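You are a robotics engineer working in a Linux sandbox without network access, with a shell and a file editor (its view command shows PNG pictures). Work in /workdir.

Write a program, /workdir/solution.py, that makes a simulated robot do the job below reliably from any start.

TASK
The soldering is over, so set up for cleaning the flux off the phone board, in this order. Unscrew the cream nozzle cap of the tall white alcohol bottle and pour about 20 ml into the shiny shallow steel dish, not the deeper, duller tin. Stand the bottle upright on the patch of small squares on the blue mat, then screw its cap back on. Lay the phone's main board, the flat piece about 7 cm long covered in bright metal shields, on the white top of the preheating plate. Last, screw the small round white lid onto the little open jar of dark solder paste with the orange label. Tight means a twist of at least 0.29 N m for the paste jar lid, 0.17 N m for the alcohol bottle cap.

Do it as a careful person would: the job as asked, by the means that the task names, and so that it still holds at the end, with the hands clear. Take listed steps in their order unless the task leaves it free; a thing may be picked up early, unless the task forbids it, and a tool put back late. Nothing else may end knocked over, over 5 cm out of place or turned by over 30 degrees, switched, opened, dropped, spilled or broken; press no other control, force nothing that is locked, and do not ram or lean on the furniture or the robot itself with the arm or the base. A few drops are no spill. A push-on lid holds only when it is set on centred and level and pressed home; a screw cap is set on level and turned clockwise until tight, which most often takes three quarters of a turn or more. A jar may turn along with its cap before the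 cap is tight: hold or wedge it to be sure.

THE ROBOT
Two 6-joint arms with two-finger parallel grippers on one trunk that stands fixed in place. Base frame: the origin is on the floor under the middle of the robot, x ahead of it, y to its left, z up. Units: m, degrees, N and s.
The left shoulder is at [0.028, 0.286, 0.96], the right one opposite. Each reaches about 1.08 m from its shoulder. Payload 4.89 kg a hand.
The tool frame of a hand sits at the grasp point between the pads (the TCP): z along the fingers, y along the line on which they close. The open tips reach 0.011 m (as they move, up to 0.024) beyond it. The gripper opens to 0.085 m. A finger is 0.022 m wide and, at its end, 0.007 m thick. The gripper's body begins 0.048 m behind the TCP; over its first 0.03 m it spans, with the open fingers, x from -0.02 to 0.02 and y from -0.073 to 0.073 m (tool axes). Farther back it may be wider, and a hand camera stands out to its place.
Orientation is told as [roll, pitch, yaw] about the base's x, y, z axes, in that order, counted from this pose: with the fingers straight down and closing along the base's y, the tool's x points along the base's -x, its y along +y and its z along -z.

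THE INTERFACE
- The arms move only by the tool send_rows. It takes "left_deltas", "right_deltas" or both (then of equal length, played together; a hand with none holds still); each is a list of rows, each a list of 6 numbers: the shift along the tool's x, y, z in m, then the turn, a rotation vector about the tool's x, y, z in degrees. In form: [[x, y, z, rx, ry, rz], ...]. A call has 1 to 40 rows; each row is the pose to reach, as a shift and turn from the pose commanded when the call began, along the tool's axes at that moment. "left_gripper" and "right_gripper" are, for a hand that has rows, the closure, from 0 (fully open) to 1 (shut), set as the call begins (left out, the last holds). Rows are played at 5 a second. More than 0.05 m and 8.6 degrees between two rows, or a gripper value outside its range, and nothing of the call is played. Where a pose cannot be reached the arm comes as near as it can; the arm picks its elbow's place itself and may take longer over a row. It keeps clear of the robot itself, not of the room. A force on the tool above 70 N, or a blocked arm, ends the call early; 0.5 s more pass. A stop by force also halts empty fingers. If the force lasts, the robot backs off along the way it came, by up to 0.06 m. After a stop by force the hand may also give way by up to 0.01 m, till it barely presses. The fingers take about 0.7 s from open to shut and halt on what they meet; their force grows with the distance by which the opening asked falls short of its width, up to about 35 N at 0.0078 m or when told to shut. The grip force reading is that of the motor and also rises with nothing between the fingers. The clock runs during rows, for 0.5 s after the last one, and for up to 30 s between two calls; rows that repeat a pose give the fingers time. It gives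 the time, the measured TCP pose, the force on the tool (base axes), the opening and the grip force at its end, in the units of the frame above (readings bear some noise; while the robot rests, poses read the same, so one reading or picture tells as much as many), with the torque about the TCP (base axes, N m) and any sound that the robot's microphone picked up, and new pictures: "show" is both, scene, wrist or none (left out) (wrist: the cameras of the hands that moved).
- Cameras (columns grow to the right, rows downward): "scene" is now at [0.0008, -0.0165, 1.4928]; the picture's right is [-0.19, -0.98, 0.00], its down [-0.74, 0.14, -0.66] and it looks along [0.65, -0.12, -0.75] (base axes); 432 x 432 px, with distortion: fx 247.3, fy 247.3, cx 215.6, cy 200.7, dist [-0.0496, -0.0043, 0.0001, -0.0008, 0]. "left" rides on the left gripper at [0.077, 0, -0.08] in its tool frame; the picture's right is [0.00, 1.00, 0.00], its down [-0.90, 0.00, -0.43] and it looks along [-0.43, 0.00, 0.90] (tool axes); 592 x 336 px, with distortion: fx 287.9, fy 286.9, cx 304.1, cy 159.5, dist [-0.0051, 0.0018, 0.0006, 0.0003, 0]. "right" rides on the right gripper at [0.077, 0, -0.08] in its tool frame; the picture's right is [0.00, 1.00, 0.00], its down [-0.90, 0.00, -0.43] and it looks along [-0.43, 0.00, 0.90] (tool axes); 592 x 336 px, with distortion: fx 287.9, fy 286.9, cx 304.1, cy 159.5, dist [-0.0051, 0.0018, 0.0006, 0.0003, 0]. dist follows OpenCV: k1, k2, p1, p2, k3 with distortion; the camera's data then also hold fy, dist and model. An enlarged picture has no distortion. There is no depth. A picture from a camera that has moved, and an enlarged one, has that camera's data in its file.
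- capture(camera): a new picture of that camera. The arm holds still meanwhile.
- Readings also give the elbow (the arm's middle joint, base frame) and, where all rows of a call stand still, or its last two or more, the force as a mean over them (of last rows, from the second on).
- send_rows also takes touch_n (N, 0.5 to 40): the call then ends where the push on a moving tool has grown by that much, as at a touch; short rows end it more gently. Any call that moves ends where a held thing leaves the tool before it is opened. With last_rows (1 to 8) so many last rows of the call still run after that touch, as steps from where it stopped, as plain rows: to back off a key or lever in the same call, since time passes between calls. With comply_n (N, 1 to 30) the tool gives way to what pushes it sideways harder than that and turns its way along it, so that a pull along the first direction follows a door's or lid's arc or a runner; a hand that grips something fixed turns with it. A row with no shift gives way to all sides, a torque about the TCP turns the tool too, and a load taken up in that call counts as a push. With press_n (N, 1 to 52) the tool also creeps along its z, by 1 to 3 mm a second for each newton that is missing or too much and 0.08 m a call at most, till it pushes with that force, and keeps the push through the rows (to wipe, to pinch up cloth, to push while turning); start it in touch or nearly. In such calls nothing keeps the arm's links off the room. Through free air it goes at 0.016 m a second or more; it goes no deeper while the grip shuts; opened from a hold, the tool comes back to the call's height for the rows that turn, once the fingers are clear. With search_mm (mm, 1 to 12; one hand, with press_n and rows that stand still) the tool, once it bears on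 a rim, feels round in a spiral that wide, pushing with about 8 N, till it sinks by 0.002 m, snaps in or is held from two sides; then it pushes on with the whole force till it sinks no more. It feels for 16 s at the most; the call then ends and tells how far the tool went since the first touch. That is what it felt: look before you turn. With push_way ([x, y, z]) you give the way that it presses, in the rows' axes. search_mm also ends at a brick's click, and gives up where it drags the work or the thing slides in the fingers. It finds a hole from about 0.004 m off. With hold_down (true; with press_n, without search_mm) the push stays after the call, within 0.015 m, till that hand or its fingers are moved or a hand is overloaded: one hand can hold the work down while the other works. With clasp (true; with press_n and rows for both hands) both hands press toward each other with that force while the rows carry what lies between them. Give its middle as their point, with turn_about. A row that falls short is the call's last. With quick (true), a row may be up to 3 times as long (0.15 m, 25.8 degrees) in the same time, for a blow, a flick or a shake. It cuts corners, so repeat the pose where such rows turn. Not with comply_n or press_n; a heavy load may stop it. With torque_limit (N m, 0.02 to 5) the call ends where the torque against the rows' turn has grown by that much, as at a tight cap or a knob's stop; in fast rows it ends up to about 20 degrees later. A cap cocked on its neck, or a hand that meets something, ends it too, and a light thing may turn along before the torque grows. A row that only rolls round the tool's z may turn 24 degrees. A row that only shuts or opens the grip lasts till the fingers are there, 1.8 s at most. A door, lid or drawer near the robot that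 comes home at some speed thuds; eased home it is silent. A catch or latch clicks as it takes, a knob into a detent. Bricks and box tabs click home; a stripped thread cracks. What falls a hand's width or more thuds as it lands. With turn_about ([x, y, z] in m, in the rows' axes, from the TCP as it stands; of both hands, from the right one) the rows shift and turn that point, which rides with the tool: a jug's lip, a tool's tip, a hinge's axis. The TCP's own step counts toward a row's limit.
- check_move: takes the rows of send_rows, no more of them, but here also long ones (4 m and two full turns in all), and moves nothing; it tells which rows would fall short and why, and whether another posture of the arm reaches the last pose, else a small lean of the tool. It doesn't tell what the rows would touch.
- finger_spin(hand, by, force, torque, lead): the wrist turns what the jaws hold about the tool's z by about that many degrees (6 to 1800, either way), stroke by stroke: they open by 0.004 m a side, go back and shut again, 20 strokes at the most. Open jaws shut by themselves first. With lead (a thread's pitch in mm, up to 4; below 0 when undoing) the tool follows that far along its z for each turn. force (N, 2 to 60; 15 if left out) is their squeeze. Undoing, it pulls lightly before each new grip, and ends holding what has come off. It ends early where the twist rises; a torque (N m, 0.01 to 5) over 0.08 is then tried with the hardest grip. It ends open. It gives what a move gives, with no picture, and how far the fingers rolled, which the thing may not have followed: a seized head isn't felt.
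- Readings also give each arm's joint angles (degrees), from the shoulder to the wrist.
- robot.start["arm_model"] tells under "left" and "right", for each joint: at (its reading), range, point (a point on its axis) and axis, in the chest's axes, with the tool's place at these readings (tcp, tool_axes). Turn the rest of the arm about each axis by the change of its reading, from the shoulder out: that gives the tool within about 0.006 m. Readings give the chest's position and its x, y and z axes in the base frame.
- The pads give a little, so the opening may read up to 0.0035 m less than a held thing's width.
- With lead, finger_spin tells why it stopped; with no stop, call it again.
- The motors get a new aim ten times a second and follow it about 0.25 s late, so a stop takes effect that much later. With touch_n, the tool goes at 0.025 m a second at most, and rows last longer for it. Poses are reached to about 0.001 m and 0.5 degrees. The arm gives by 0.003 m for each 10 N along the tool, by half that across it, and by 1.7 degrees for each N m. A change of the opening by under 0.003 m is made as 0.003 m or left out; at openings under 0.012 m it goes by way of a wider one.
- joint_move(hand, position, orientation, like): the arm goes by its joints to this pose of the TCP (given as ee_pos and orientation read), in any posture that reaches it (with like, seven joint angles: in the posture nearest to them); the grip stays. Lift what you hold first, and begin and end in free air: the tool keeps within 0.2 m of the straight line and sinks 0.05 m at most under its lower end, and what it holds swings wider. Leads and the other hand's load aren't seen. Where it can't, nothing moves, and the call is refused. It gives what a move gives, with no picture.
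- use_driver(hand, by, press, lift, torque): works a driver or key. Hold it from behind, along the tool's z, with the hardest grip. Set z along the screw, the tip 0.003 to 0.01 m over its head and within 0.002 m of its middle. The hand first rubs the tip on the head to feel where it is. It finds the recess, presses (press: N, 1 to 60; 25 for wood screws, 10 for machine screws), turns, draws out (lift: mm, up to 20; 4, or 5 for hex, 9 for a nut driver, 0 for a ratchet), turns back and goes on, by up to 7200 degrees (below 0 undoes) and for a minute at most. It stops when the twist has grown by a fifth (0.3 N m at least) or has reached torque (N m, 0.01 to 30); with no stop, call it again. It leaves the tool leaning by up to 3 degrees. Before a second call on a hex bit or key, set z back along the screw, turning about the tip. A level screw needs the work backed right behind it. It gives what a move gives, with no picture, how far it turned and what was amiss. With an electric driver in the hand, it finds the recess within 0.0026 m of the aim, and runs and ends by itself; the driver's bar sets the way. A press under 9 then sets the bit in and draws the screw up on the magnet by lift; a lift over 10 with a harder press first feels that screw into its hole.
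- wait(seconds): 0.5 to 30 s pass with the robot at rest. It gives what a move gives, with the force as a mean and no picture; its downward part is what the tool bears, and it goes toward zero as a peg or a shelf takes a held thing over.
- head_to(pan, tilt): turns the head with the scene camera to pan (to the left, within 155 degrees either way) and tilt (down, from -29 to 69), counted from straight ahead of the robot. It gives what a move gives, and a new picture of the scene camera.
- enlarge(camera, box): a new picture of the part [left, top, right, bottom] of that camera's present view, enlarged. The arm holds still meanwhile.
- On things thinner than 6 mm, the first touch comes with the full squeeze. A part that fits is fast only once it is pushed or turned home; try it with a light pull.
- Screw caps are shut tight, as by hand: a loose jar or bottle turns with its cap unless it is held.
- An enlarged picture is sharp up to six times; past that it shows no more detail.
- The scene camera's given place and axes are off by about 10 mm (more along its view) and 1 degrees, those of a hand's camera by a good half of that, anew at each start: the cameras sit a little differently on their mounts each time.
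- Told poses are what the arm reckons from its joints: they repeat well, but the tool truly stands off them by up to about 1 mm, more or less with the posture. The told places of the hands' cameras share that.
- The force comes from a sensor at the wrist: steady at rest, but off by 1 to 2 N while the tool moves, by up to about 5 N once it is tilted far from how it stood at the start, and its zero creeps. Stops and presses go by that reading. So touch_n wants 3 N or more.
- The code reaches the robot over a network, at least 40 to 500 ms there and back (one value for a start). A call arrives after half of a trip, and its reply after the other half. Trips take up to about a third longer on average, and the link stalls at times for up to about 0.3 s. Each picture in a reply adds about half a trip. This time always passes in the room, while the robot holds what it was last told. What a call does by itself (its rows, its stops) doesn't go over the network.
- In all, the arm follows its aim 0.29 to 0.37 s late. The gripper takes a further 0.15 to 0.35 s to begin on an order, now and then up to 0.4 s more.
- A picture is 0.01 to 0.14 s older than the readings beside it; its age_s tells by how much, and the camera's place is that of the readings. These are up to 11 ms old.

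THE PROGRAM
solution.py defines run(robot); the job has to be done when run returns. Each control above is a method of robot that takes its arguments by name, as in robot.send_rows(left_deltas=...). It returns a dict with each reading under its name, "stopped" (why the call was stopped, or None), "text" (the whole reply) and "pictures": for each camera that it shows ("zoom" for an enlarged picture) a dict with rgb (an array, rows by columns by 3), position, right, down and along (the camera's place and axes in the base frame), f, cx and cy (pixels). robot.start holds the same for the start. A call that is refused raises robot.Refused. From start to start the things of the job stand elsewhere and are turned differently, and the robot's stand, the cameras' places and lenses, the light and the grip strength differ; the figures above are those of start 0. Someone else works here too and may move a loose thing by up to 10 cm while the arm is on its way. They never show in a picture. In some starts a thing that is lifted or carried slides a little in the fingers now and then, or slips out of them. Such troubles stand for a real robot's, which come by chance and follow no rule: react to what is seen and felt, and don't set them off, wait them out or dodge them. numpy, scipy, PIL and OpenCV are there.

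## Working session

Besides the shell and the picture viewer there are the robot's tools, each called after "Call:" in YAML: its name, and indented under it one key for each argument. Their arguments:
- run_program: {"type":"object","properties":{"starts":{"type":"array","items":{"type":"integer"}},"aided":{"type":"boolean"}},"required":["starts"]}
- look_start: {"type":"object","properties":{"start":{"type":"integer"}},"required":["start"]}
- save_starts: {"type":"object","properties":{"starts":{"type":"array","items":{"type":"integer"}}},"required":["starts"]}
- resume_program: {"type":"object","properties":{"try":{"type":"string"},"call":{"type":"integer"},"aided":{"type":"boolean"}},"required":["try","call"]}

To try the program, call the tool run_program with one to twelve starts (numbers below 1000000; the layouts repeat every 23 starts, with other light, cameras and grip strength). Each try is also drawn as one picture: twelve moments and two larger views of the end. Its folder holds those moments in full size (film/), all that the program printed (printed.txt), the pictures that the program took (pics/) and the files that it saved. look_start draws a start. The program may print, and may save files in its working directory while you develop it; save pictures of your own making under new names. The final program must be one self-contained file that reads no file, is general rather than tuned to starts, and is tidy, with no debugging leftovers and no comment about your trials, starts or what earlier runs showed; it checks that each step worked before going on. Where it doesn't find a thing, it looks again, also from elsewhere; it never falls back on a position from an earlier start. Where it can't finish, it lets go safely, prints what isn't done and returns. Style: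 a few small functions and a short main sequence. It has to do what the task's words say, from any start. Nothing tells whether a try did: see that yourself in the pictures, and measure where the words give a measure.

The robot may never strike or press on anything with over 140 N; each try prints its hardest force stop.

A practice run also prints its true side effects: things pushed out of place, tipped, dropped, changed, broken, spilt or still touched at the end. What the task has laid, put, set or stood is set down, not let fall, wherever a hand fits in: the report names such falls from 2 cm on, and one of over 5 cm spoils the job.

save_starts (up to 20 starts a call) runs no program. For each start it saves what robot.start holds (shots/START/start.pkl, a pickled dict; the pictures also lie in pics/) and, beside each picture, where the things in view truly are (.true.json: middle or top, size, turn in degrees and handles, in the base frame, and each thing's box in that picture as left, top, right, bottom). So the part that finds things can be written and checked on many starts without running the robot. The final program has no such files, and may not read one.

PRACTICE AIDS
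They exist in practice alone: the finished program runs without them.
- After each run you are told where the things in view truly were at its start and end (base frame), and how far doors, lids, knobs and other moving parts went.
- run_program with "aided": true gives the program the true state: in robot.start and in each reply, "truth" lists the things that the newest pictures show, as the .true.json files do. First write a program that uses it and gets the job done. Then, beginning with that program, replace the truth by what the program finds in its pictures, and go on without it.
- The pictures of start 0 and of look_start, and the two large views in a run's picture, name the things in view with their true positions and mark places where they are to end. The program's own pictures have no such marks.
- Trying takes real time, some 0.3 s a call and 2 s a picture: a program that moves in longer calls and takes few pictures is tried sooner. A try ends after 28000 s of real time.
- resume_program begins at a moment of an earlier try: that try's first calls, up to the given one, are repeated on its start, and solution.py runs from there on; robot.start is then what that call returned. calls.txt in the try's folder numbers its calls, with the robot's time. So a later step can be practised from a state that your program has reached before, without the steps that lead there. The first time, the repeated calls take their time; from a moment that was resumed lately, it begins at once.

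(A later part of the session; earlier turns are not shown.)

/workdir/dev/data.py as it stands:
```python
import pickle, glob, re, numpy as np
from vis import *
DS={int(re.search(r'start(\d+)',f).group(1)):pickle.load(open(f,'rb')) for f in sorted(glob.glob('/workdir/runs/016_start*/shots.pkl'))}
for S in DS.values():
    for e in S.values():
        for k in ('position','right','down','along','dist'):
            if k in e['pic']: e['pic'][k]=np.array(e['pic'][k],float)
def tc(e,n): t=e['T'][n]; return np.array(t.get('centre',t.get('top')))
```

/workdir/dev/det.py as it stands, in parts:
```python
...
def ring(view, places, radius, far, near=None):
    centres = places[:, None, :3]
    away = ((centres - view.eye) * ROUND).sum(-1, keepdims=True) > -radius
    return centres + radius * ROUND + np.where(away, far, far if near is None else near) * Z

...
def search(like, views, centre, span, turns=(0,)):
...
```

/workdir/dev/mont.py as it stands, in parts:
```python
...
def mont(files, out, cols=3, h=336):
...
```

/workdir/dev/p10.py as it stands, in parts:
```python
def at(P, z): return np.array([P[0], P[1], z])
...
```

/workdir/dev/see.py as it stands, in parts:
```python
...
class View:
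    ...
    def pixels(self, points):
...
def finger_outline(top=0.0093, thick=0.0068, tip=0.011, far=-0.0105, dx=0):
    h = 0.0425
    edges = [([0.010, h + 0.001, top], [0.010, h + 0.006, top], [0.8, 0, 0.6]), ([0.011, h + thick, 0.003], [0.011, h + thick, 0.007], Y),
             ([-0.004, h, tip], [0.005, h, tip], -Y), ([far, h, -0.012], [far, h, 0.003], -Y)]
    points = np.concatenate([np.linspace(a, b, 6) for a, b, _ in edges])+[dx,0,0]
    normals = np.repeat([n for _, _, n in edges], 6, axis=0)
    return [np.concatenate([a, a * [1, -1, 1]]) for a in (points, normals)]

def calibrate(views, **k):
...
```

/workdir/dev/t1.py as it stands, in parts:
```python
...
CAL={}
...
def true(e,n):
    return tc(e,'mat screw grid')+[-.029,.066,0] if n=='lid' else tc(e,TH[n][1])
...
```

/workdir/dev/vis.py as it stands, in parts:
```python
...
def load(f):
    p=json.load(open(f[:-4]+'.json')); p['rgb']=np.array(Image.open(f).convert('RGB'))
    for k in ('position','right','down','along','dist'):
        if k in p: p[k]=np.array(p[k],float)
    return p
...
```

Call:
run_program:
  starts: [27,36,38]
  aided: true

```text
start 27: the program ran to its end; ended at 7 s after 3 calls; force stops 1, the hardest at 78 N; side effects: none; picture: runs/017_start27/film.png
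truly, at the start (base frame, m): alcohol bottle middle [0.618, -0.045, 0.803], turned -49.0 degrees; steel dipping dish middle [0.518, -0.038, 0.764], turned -166.0 degrees; mat screw grid top [0.599, 0.124, 0.753], turned -90.0 degrees; phone main board middle [0.607, -0.112, 0.751], turned -17.0 degrees; preheating plate top top [0.855, -0.11, 0.829], turned -90.0 degrees; solder paste jar middle [0.662, 0.127, 0.768], turned 52.0 degrees; phone battery middle [0.617, 0.27, 0.76], turned -91.0 degrees; opened phone middle [0.629, 0.268, 0.757], turned -91.0 degrees; flux syringe middle [0.562, 0.328, 0.762], turned 118.0 degrees; paste jar lid middle [0.57, 0.19, 0.757], turned -90.0 degrees; marker pen cap middle [0.703, 0.272, 0.757], turned -1.0 degrees; alcohol bottle cap middle [0.618, -0.045, 0.865], turned -49.0 degrees; earpiece speaker middle [0.554, 0.298, 0.754], turned -89.0 degrees; plastic pry pick middle [0.545, 0.25, 0.753], turned -90.0 degrees; vibration motor middle [0.681, 0.307, 0.754], turned -90.0 degrees; flux syringe cap middle [0.529, 0.31, 0.762], turned 118.0 degrees
truly, at the end (base frame, m): alcohol bottle middle [0.618, -0.045, 0.803], turned -49.0 degrees; steel dipping dish middle [0.518, -0.038, 0.764], turned -166.0 degrees; mat screw grid top [0.599, 0.124, 0.753], turned -90.0 degrees; phone main board middle [0.607, -0.112, 0.751], turned -17.0 degrees; preheating plate top top [0.855, -0.11, 0.829], turned -90.0 degrees; solder paste jar middle [0.662, 0.127, 0.768], turned 52.0 degrees; alcohol bottle cap middle [0.618, -0.045, 0.865], turned -49.0 degrees; scrap tin middle [0.705, -0.21, 0.768], turned -90.0 degrees; scrap shield middle [0.705, -0.224, 0.755], turned 0.0 degrees; scrap shield middle [0.717, -0.203, 0.755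], turned 120.0 degrees; plate temperature dial middle [0.77, -0.134, 0.779], turned to 0.0 degrees (shut 0.0, open 270.0); preheating plate switch middle [0.767, -0.19, 0.775], turned to -0.0 degrees (shut 0.0, open 44.0); paste jar lid middle [0.57, 0.19, 0.757], turned -90.0 degrees
truly, parts that move: plate temperature dial turns from 0 (shut) to 270 (open) degrees: 0 at the start, 0 to 0 on the way, 0 at the end; preheating plate switch turns from 0 (shut) to 44 (open) degrees: -0 at the start, -0 to -0 on the way, -0 at the end
   stopped 3 stopped in row 4 (right hand): the force on the tool passed its limit at 78 N (the readings are from after the stop) (hand on the 
3  left t 6.3 [0.463, -0.117, 1.0399] [0.3, 3.9, 4.7] F [-3.8, 0.7, 4.3] T [-0.09, -0.45, 0.06] w 0.0851 0.1
RuntimeError('stopped in row 4 (right hand): the force on the tool passed its limit at 78 N (the readings are from after the stop) (hand on the other arm); the commanded pose is now the measured one')

start 36: the program ran to its end; ended at 43 s after 18 calls; force stops 0; side effects: none; picture: runs/017_start36/film.png
truly, at the start (base frame, m): alcohol bottle middle [0.527, -0.062, 0.803], turned -173.0 degrees; steel dipping dish middle [0.693, -0.05, 0.764], turned -1.0 degrees; mat screw grid top [0.599, 0.174, 0.753], turned -90.0 degrees; phone main board middle [0.53, 0.013, 0.751], turned -113.0 degrees; preheating plate top top [0.855, -0.06, 0.829], turned -90.0 degrees; solder paste jar middle [0.588, 0.149, 0.768], turned -17.0 degrees; scrap tin middle [0.705, -0.16, 0.768], turned -90.0 degrees; scrap shield middle [0.705, -0.174, 0.755], turned 0.0 degrees; alcohol bottle cap middle [0.527, -0.062, 0.865], turned -173.0 degrees; scrap shield middle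 [0.693, -0.153, 0.755], turned -120.0 degrees; scrap shield middle [0.717, -0.153, 0.755], turned 120.0 degrees; phone battery middle [0.617, 0.32, 0.76], turned -91.0 degrees; opened phone middle [0.629, 0.318, 0.757], turned -91.0 degrees; marker pen cap middle [0.703, 0.322, 0.757], turned -1.0 degrees; preheating plate switch middle [0.767, -0.14, 0.775], turned to -0.0 degrees (shut 0.0, open 44.0); vibration motor middle [0.681, 0.357, 0.754], turned -90.0 degrees
truly, at the end (base frame, m): alcohol bottle middle [0.527, -0.062, 0.803], turned -173.0 degrees; steel dipping dish middle [0.693, -0.05, 0.764], turned -1.0 degrees; mat screw grid top [0.599, 0.174, 0.753], turned -90.0 degrees; phone main board middle [0.53, 0.013, 0.751], turned -113.0 degrees; preheating plate top top [0.855, -0.06, 0.829], turned -90.0 degrees; solder paste jar middle [0.588, 0.149, 0.768], turned -17.0 degrees; paste jar lid middle [0.57, 0.24, 0.757], turned -90.0 degrees; plastic pry pick middle [0.545, 0.3, 0.753], turned -90.0 degrees; phone battery middle [0.617, 0.32, 0.76], turned -91.0 degrees; stencil case middle [0.512, 0.3, 0.754], turned -90.0 degrees; opened phone middle [0.629, 0.318, 0.757], turned -91.0 degrees; earpiece speaker middle [0.554, 0.348, 0.754], turned -89.0 degrees; flux syringe cap middle [0.529, 0.36, 0.762], turned 118.0 degrees; flux syringe middle [0.562, 0.378, 0.762], turned 118.0 degrees; marker pen middle [0.703, 0.272, 0.757], turned -1.0 degrees; grey screwdriver middle [0.529, 0.393, 0.761], turned 125.0 degrees
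truly, parts that move: preheating plate switch turns from 0 (shut) to 44 (open) degrees: -0 at the start, -0 to -0 on the way, -0 at the end; plate temperature dial turns from 0 (shut) to 270 (open) degrees: 0 at the start, 0 to 0 on the way, 0 at the end

start 38: the program ran to its end; ended at 38 s after 18 calls; force stops 0; side effects: none; picture: runs/017_start38/film.png
truly, at the start (base frame, m): alcohol bottle middle [0.578, -0.015, 0.803], turned -161.0 degrees; steel dipping dish middle [0.663, -0.046, 0.764], turned 110.0 degrees; mat screw grid top [0.549, 0.174, 0.753], turned -90.0 degrees; phone main board middle [0.435, 0.076, 0.751], turned -170.0 degrees; preheating plate top top [0.805, -0.06, 0.829], turned -90.0 degrees; solder paste jar middle [0.542, 0.167, 0.768], turned 31.0 degrees; alcohol bottle cap middle [0.578, -0.015, 0.865], turned -161.0 degrees; scrap tin middle [0.655, -0.16, 0.768], turned -90.0 degrees; scrap shield middle [0.655, -0.174, 0.755], turned 0.0 degrees; scrap shield middle [0.643, -0.153, 0.755], turned -120.0 degrees; scrap shield middle [0.667, -0.153, 0.755], turned 120.0 degrees; preheating plate switch middle [0.717, -0.14, 0.775], turned to -0.0 degrees (shut 0.0, open 44.0); solder mask vial middle [0.672, 0.408, 0.759], turned 1.0 degrees; vibration motor middle [0.631, 0.357, 0.754], turned -90.0 degrees; proximity sensor middle [0.634, 0.387, 0.754], turned -90.0 degrees; coin motor middle [0.616, 0.405, 0.754], turned -90.0 degrees
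truly, at the end (base frame, m): alcohol bottle middle [0.578, -0.015, 0.803], turned -161.0 degrees; steel dipping dish middle [0.663, -0.046, 0.764], turned 110.0 degrees; mat screw grid top [0.549, 0.174, 0.753], turned -90.0 degrees; phone main board middle [0.435, 0.076, 0.751], turned -170.0 degrees; preheating plate top top [0.805, -0.06, 0.829], turned -90.0 degrees; solder paste jar middle [0.542, 0.167, 0.768], turned 31.0 degrees; paste jar lid middle [0.52, 0.24, 0.757], turned -90.0 degrees; plastic pry pick middle [0.495, 0.3, 0.753], turned -90.0 degrees; phone battery middle [0.567, 0.32, 0.76], turned -91.0 degrees; stencil case middle [0.462, 0.3, 0.754], turned -90.0 degrees; opened phone middle [0.579, 0.318, 0.757], turned -91.0 degrees; earpiece speaker middle [0.504, 0.348, 0.754], turned -89.0 degrees; flux syringe cap middle [0.479, 0.36, 0.762], turned 118.0 degrees; flux syringe middle [0.512, 0.378, 0.762], turned 118.0 degrees; marker pen middle [0.653, 0.272, 0.757], turned -1.0 degrees; grey screwdriver middle [0.479, 0.393, 0.761], turned 125.0 degrees
truly, parts that move: preheating plate switch turns from 0 (shut) to 44 (open) degrees: -0 at the start, -0 to -0 on the way, -0 at the end; plate temperature dial turns from 0 (shut) to 270 (open) degrees: 0 at the start, 0 to 0 on the way, 0 at the end
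```

```bash
cd /workdir/dev; cat > t3.py <<'EOF'
from t1 import *
for s in (27,36,38):
    S=pickle.load(open(f'../runs/017_start{s}/shots.pkl','rb'))
    E=[e for t,e in S.items() if t.startswith('survey')]
    m=calibrate([View(dict(E[0]['pic'],rgb=np.max([e['pic']['rgb'] for e in E],0)),E[0]['pose'])])[0]; w=CAL[s,'left'][1]; print(s,m*1000,CAL[s,'left'][0]*1000,E[0]['w'])
    for k in ('lid0','lid1','lid2'):
        print('  ',k,[((search(like_lid,[View(e['pic'],e['pose'],m,w)],at(true(e,'lid'),MAT),.02)[0][0][:2]-true(e,'lid')[:2])*1000).round(1).tolist() for t,e in S.items() if t.startswith(k)])
EOF
python t3.py
```

```text
27 [-3.2 -2.9  2.6  1.   0.  -1.3] [-2.9 -3.1  2.6  0.2  0.  -0.3] 0.0851
   lid0 []
   lid1 []
   lid2 []
36 [-0.1  0.3 -5.4  0.3  0.  -0.4] [ 0.   0.2 -5.6  1.5  0.  -2. ] 0.0853
   lid0 [[-2.2, -1.0], [-1.1, 0.4], [-0.1, -0.7], [-1.3, -1.8]]
   lid1 [[-2.0, -0.6], [-0.8, 0.2], [-0.4, -1.3], [-1.6, -1.3]]
   lid2 [[-0.8, 0.2]]
38 [ -1.8   3.3 -11.3  -2.6   0.    3.4] [ -1.5   3.2 -11.3  -0.8   0.    1.1] 0.0853
   lid0 [[2.9, -1.3], [0.1, -0.9], [0.4, 2.0], [3.4, 1.7]]
   lid1 [[2.1, -1.5], [-0.3, -0.2], [0.5, 2.0], [3.0, 1.4]]
   lid2 [[-0.2, -0.2]]
```

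```bash
cd /workdir/dev; cat > t3.py <<'EOF'
from t1 import *
ims=[]
def over(v,P,box,k=4):
    im=cv2.resize(np.uint8((v.picture['rgb']/255.)**.6*255),None,fx=k,fy=k,interpolation=cv2.INTER_CUBIC)
    for u,w in zip(*v.pixels(P)): cv2.circle(im,(int(u*k+k/2),int(w*k+k/2)),1,(255,0,0),-1)
    return im[box[1]*k:box[3]*k,box[0]*k:box[2]*k]
for s in (38,):
    S=pickle.load(open(f'../runs/017_start{s}/shots.pkl','rb'))
    E=[e for t,e in S.items() if t.startswith('survey')]
    pic=dict(E[0]['pic'],rgb=np.max([e['pic']['rgb'] for e in E],0)); m=calibrate([View(pic,E[0]['pose'])])[0]; w=CAL[s,'left'][1]
    print({k:v for k,v in pic.items() if k!='rgb'})
    for e in list(S.values())[2:]: p,A=e['pose']; print((A.T@(e['pic']['position']-p)*1000), A.T@e['pic']['along']*1000)
    v=View(pic,E[0]['pose'],m); ims.append(over(v,finger_outline()[0]@v.tool[1].T+v.tool[0],(100,190,500,336)))
    e=S['lid2_10']; v=View(e['pic'],e['pose'],m,w); p=search(like_lid,[v],at(true(e,'lid'),MAT),.02)[0][0]
    F=finger_outline()[0]; F[:,1]-=np.sign(F[:,1])*(.085-e['w'])/2; F[:,2]+=.021-.0114
    ims.append(over(v,np.r_[ring(v,p[None],.0177,.007,0)[0],F@v.tool[1].T+v.tool[0]],(100,130,500,280)))
mont(ims,'m.png',1,590)
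EOF
python t3.py
```

```text
{'position': array([0.5, 0.1, 1.1]), 'right': array([-0.,  1.,  0.]), 'down': array([ 0.9, -0. ,  0.4]), 'along': array([ 0.4,  0. , -0.9]), 'f': 287.9, 'cx': 304.1, 'cy': 159.5, 'fy': 286.9, 'dist': array([-0.,  0.,  0.,  0.,  0.]), 'model': 'radial', 'age_s': 0.045}
[ 75.6   0.2 -81.2] [-432.8    0.9  901.5]
[ 75.8   0.4 -81.4] [-432.1   -0.1  901.8]
[ 76.1   0.4 -81.5] [-431.7    0.4  902.1]
[ 75.8   0.2 -81.4] [-432.5    1.1  901.6]
[ 77.1  -1.  -81.3] [-430.4   -2.1  902.6]
[ 77.   -1.1 -81.3] [-430.9   -1.9  902.4]
[ 75.7   0.2 -81.4] [-431.9   -0.5  901.9]
[ 75.8   0.3 -81.6] [-431.5   -0.   902.2]
[ 75.9   0.3 -81.5] [-431.8   -0.1  902. ]
[ 77.    1.2 -81.4] [-429.5    1.8  903.1]
[ 76.9   1.2 -81.5] [-429.5    2.   903.1]
[ 78.1   0.  -81.4] [-427.8   -0.5  903.9]
[ 77.9  -0.2 -81.4] [-428.4   -1.1  903.6]
```

View /workdir/dev/m.png

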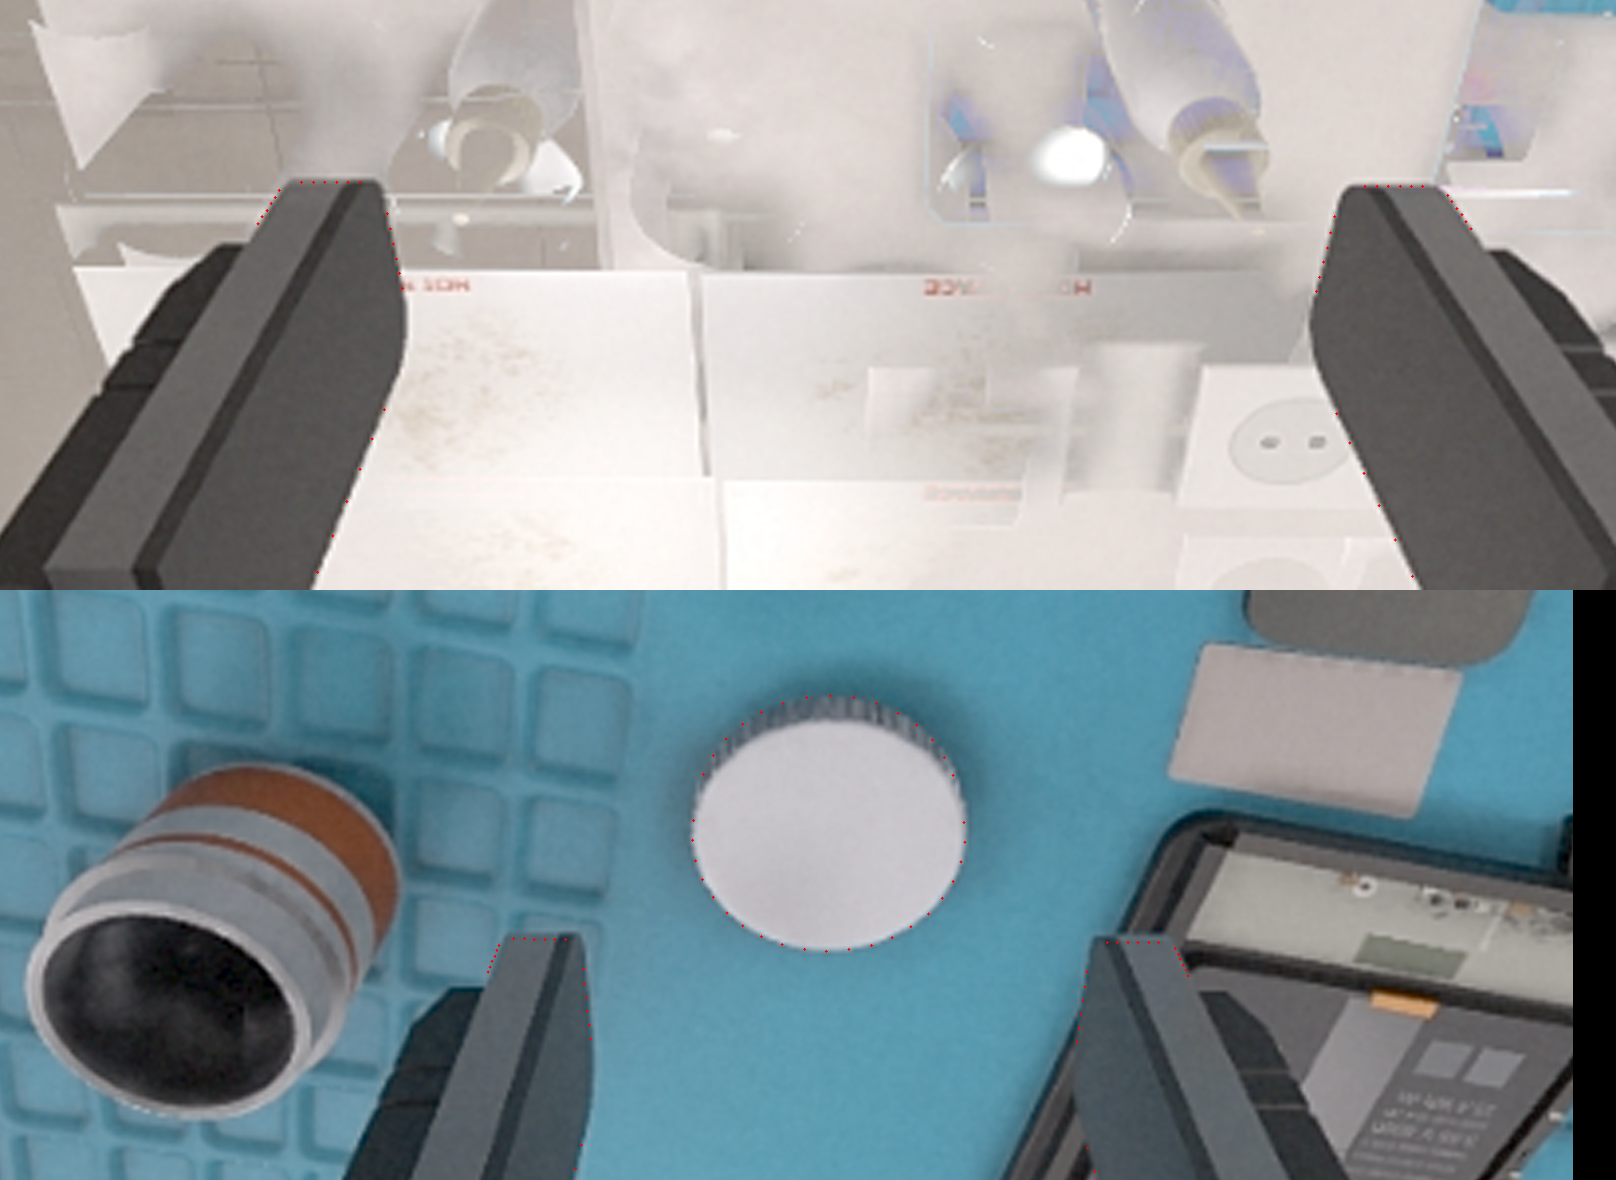

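```bash
cd /workdir; ls; ls dev; ls runs | tail -30; cat dev/see.py; cat dev/det.py
```

```text
dev
pics
runs
shots
solution.py
start0
d1.py
d2.py
d3.py
data.py
det.py
kin.py
lg.py
m.png
m2.png
mk.sh
mont.py
p1.py
p10.py
p2.py
p3.py
p4.py
p5.py
p6.py
p7.py
p8.py
p9.py
plib.py
see.py
t1.py
t2.py
t3.py
truth.py
vis.py
003_start3
004_start0
005_start0
006_start0
007_start0
008_start0
009_start0
010_start0
011_start0
011_start1
012_start1
013_start0
014_start12
014_start19
015_start12
016_start26
016_start27
016_start29
016_start31
016_start32
016_start34
016_start36
016_start37
016_start38
016_start42
016_start44
016_start45
017_start27
017_start36
017_start38
import itertools
import cv2
import numpy as np
from scipy.spatial.transform import Rotation as Rot

TABLE, MAT, PLATE = 0.750, 0.753, 0.829
X, Y, Z = np.eye(3)
LIGHT, RED, BLUE = np.array([[1 / 3, 1 / 3, 1 / 3], [1, -1, 0], [0, -1, 1]])

def at(place, z): return np.array([place[0], place[1], z])
def heading(degrees):
    a = np.radians(degrees)
    return np.stack([np.cos(a), np.sin(a), 0 * a], -1)

class View:
    def __init__(self, picture, tool, mount=np.zeros(6), white=200):
        self.picture, self.tool = picture, tool
        tcp, axes = tool
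        fix = Rot.from_rotvec(axes @ mount[3:]).as_matrix()
        self.eye = tcp + fix.T @ (np.array(picture['position']) - tcp - axes @ mount[:3])
        self.axes = np.array([picture[k] for k in ('right', 'down', 'along')]) @ fix
        self.rgb = cv2.GaussianBlur(np.float32(picture['rgb'] / white), (0, 0), 0.8)

    def pixels(self, points):
        p = self.picture
        q = (points - self.eye) @ self.axes.T
        x, y = (np.clip(q[..., i] / np.maximum(q[..., 2], 1e-3), -2, 2) for i in (0, 1))
        k1, k2, p1, p2, _ = p.get('dist', np.zeros(5))
        r = x * x + y * y
        s = 1 + r * (k1 + r * k2) + 2 * (p1 * y + p2 * x)
        return p['f'] * (x * s + p2 * r) + p['cx'], p.get('fy', p['f']) * (y * s + p1 * r) + p['cy']

    def colour(self, points):
        u, v = (np.float32(a).reshape(-1, points.shape[-2]) for a in self.pixels(points))
        return cv2.remap(self.rgb, u, v, cv2.INTER_LINEAR, borderValue=[np.nan] * 3).reshape(points.shape)

    def step(self, points, outward):
        return np.nan_to_num(self.colour(points - outward) - self.colour(points + outward))

def soft(x, scale): return x / np.hypot(x, scale)

def climb(score, guess, basis, steps):
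    grid = np.array(list(itertools.product(range(-3, 4), repeat=len(basis)))) @ basis
    for step in steps:
        tries = guess + grid * step
        scores = score(tries, step)
        guess = tries[np.argmax(scores)]
    return guess, scores.max()

def finger_outline(top=0.0093, thick=0.0068, tip=0.011, far=-0.0105, dx=0):
    h = 0.0425
    edges = [([0.010, h + 0.001, top], [0.010, h + 0.006, top], [0.8, 0, 0.6]), ([0.011, h + thick, 0.003], [0.011, h + thick, 0.007], Y),
             ([-0.004, h, tip], [0.005, h, tip], -Y), ([far, h, -0.012], [far, h, 0.003], -Y)]
    points = np.concatenate([np.linspace(a, b, 6) for a, b, _ in edges])+[dx,0,0]
    normals = np.repeat([n for _, _, n in edges], 6, axis=0)
    return [np.concatenate([a, a * [1, -1, 1]]) for a in (points, normals)]

def calibrate(views, **k):
    points, normals = finger_outline(**k)
    def score(tries, step):
        moved = points + tries[:, None, :3] + np.cross(tries[:, None, 3:], points)
        return np.mean([soft(-v.step(v.tool[0] + moved @ v.tool[1].T, max(step, 0.0005) * normals @ v.tool[1].T) @ LIGHT, 0.2) for v in views], (0, 2))
    basis = np.array([[0.8, 0, 0.6, 0, 0, 0], [0, 1, 0, 0, 0, 0], [-1.2, 0, 1.6, 0, 0, 0], [0, 0, 0, -3, 0, 4]])
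    mount, fit = climb(score, np.zeros(6), basis, 0.004 * 0.7 ** np.arange(12))
    rgb = np.concatenate([v.picture['rgb'][::4, ::4].reshape(-1, 3) for v in views]) + 1.0
    grey = rgb[(rgb.max(1) < 245) & (rgb.max(1) < 1.25 * rgb.min(1))]
    grey = grey[grey[:, 1] > np.percentile(grey[:, 1], 70)]
    return mount, np.median(grey[:, 1]) * np.median(grey / grey[:, 1:2], 0)
from see import *
ROUND = heading(np.arange(0, 360, 10))

def ramp(x, low, high): return np.nan_to_num(np.clip((x - low) / (high - low), 0, 1))

def ring(view, places, radius, far, near=None):
    centres = places[:, None, :3]
    away = ((centres - view.eye) * ROUND).sum(-1, keepdims=True) > -radius
    return centres + radius * ROUND + np.where(away, far, far if near is None else near) * Z

def shade(view, points):
    rgb = view.colour(points).mean(1)
    light = rgb @ LIGHT
    return light, rgb @ RED / (light + 0.03), rgb @ BLUE / (light + 0.03)

def polygon(corners, places, spacing):
    sides = [(np.array(a), np.subtract(b, a)) for a, b in zip(corners, corners[1:])]
    marks = np.array([(a + t * d, [-d[1], d[0]] / np.hypot(*d)) for a, d in sides for t in np.linspace(0, 1, int(np.hypot(*d) / spacing) + 2)[1:-1]])
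    turned = marks @ np.stack([heading(places[:, 3]), heading(places[:, 3] + 90)], 1)[:, None]
    return places[:, None, :3] + turned[:, :, 0] / 1000, turned[:, :, 1]

def like_cap(view, places, gap):
    edge = soft(-view.step(ring(view, places, 0.0122, 0.108, 0.095), gap * ROUND) @ BLUE, 0.04).mean(1)
    light, red, blue = shade(view, ring(view, places, 0.007, 0.106, 0.100))
    return edge * ramp(light, 0.3, 0.45) * ramp(-blue, 0.015, 0.04) * ramp(np.abs(red), 0.09, 0.05)

def like_dish(view, places, gap):
    rim = ring(view, places, 0.0352, 0.028)
    edge = soft(np.abs(view.step(rim, gap * ROUND) @ LIGHT) - np.abs(view.step(rim, gap * np.cross(Z, ROUND)) @ LIGHT), 0.08).mean(1)
    _, red, blue = shade(view, ring(view, places, 0.014, 0.017))
    return edge * ramp(-red, 0.005, 0.025) * ramp(blue - red, 0.3, 0.2)

def like_jar(view, places, gap):
    paste, rim = (view.colour(ring(view, places, r, 0.031)) for r in (0.0137 - gap, 0.0137 + min(gap, 0.001)))
    light, _, _ = shade(view, ring(view, places, 0.008, 0.031))
    return soft(np.nan_to_num(rim - paste) @ X, 0.25).mean(1) * ramp(light, 0.5, 0.3)

def like_lid(view, places, gap):
    edge = soft(view.step(ring(view, places, 0.0177, 0.007, 0), gap * ROUND) @ RED, 0.15).mean(1)
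    light, red, _ = shade(view, ring(view, places, 0.009, 0.0075))
    return edge * ramp(light, 0.5, 0.7) * ramp(np.abs(red), 0.15, 0.08)

BOARD = [(-19.5, -22), (-19.5, 30.7), (7.5, 30.7), (7.5, 27), (20, 26), (19.7, 19), (7.5, 19), (7.5, 10.5), (20, 10), (19.4, -6.5), (7.5, -6.5), (7.5, -25), (14, -26.5), (14, -30.7), (-18, -30.7)]
def like_board(view, places, gap):
    points, outward = polygon(BOARD, places, 5.5)
    return soft(-view.step(points + 0.001 * Z, gap * outward) @ Z, 0.15).mean(1)

def like_patch(view, places, gap):
    points, outward = polygon([(147, 60), (147, -60), (-143, -60), (-143, 60)], places, 15)
    return soft(-view.step(points, gap * outward) @ RED, 0.1).mean(1)

def like_plate(view, places, gap):
    points, outward = polygon([(-58, -98), (-58, 98), (58, 98), (58, -98), (-58, -98)], places, 15)
    light, _, _ = shade(view, ring(view, places, 0.045, 0))
    return soft(view.step(points, gap * outward) @ LIGHT, 0.05).mean(1) * ramp(light, 0.6, 0.8)

def search(like, views, centre, span, turns=(0,)):
    def score(places, step):
        parts = np.array_split(places, len(places) // 4000 + 1)
        each = np.sort([np.concatenate([like(view, p, max(step, 0.0005, 1.2 * view.grain(centre))) for p in parts]) for view in views], 0)
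        return each[len(views) // 2:].mean(0)
    xs, ys = (np.arange(-s, s, 0.004) for s in np.broadcast_to(span, 2))
    places = np.array(list(itertools.product(xs, ys, [0], turns))) + np.r_[centre, 0]
    scores = score(places, 0.003)
    basis = np.diag([1, 1, 0, 2000])[[0, 1, 3] if len(turns) > 1 else [0, 1]]
    found = []
    for _ in range(4):
        guess = places[np.argmax(scores)]
        scores[np.linalg.norm((places - guess) * [1, 1, 0, 0.0003], axis=1) < 0.01] = -1
        found.append(climb(score, guess, basis, [0.0015, 0.0007, 0.0003, 0.0001]))
    return sorted(found, key=lambda f: -f[1])
View.grain = lambda s, P: np.linalg.norm(P - s.eye) / s.picture['f']
```

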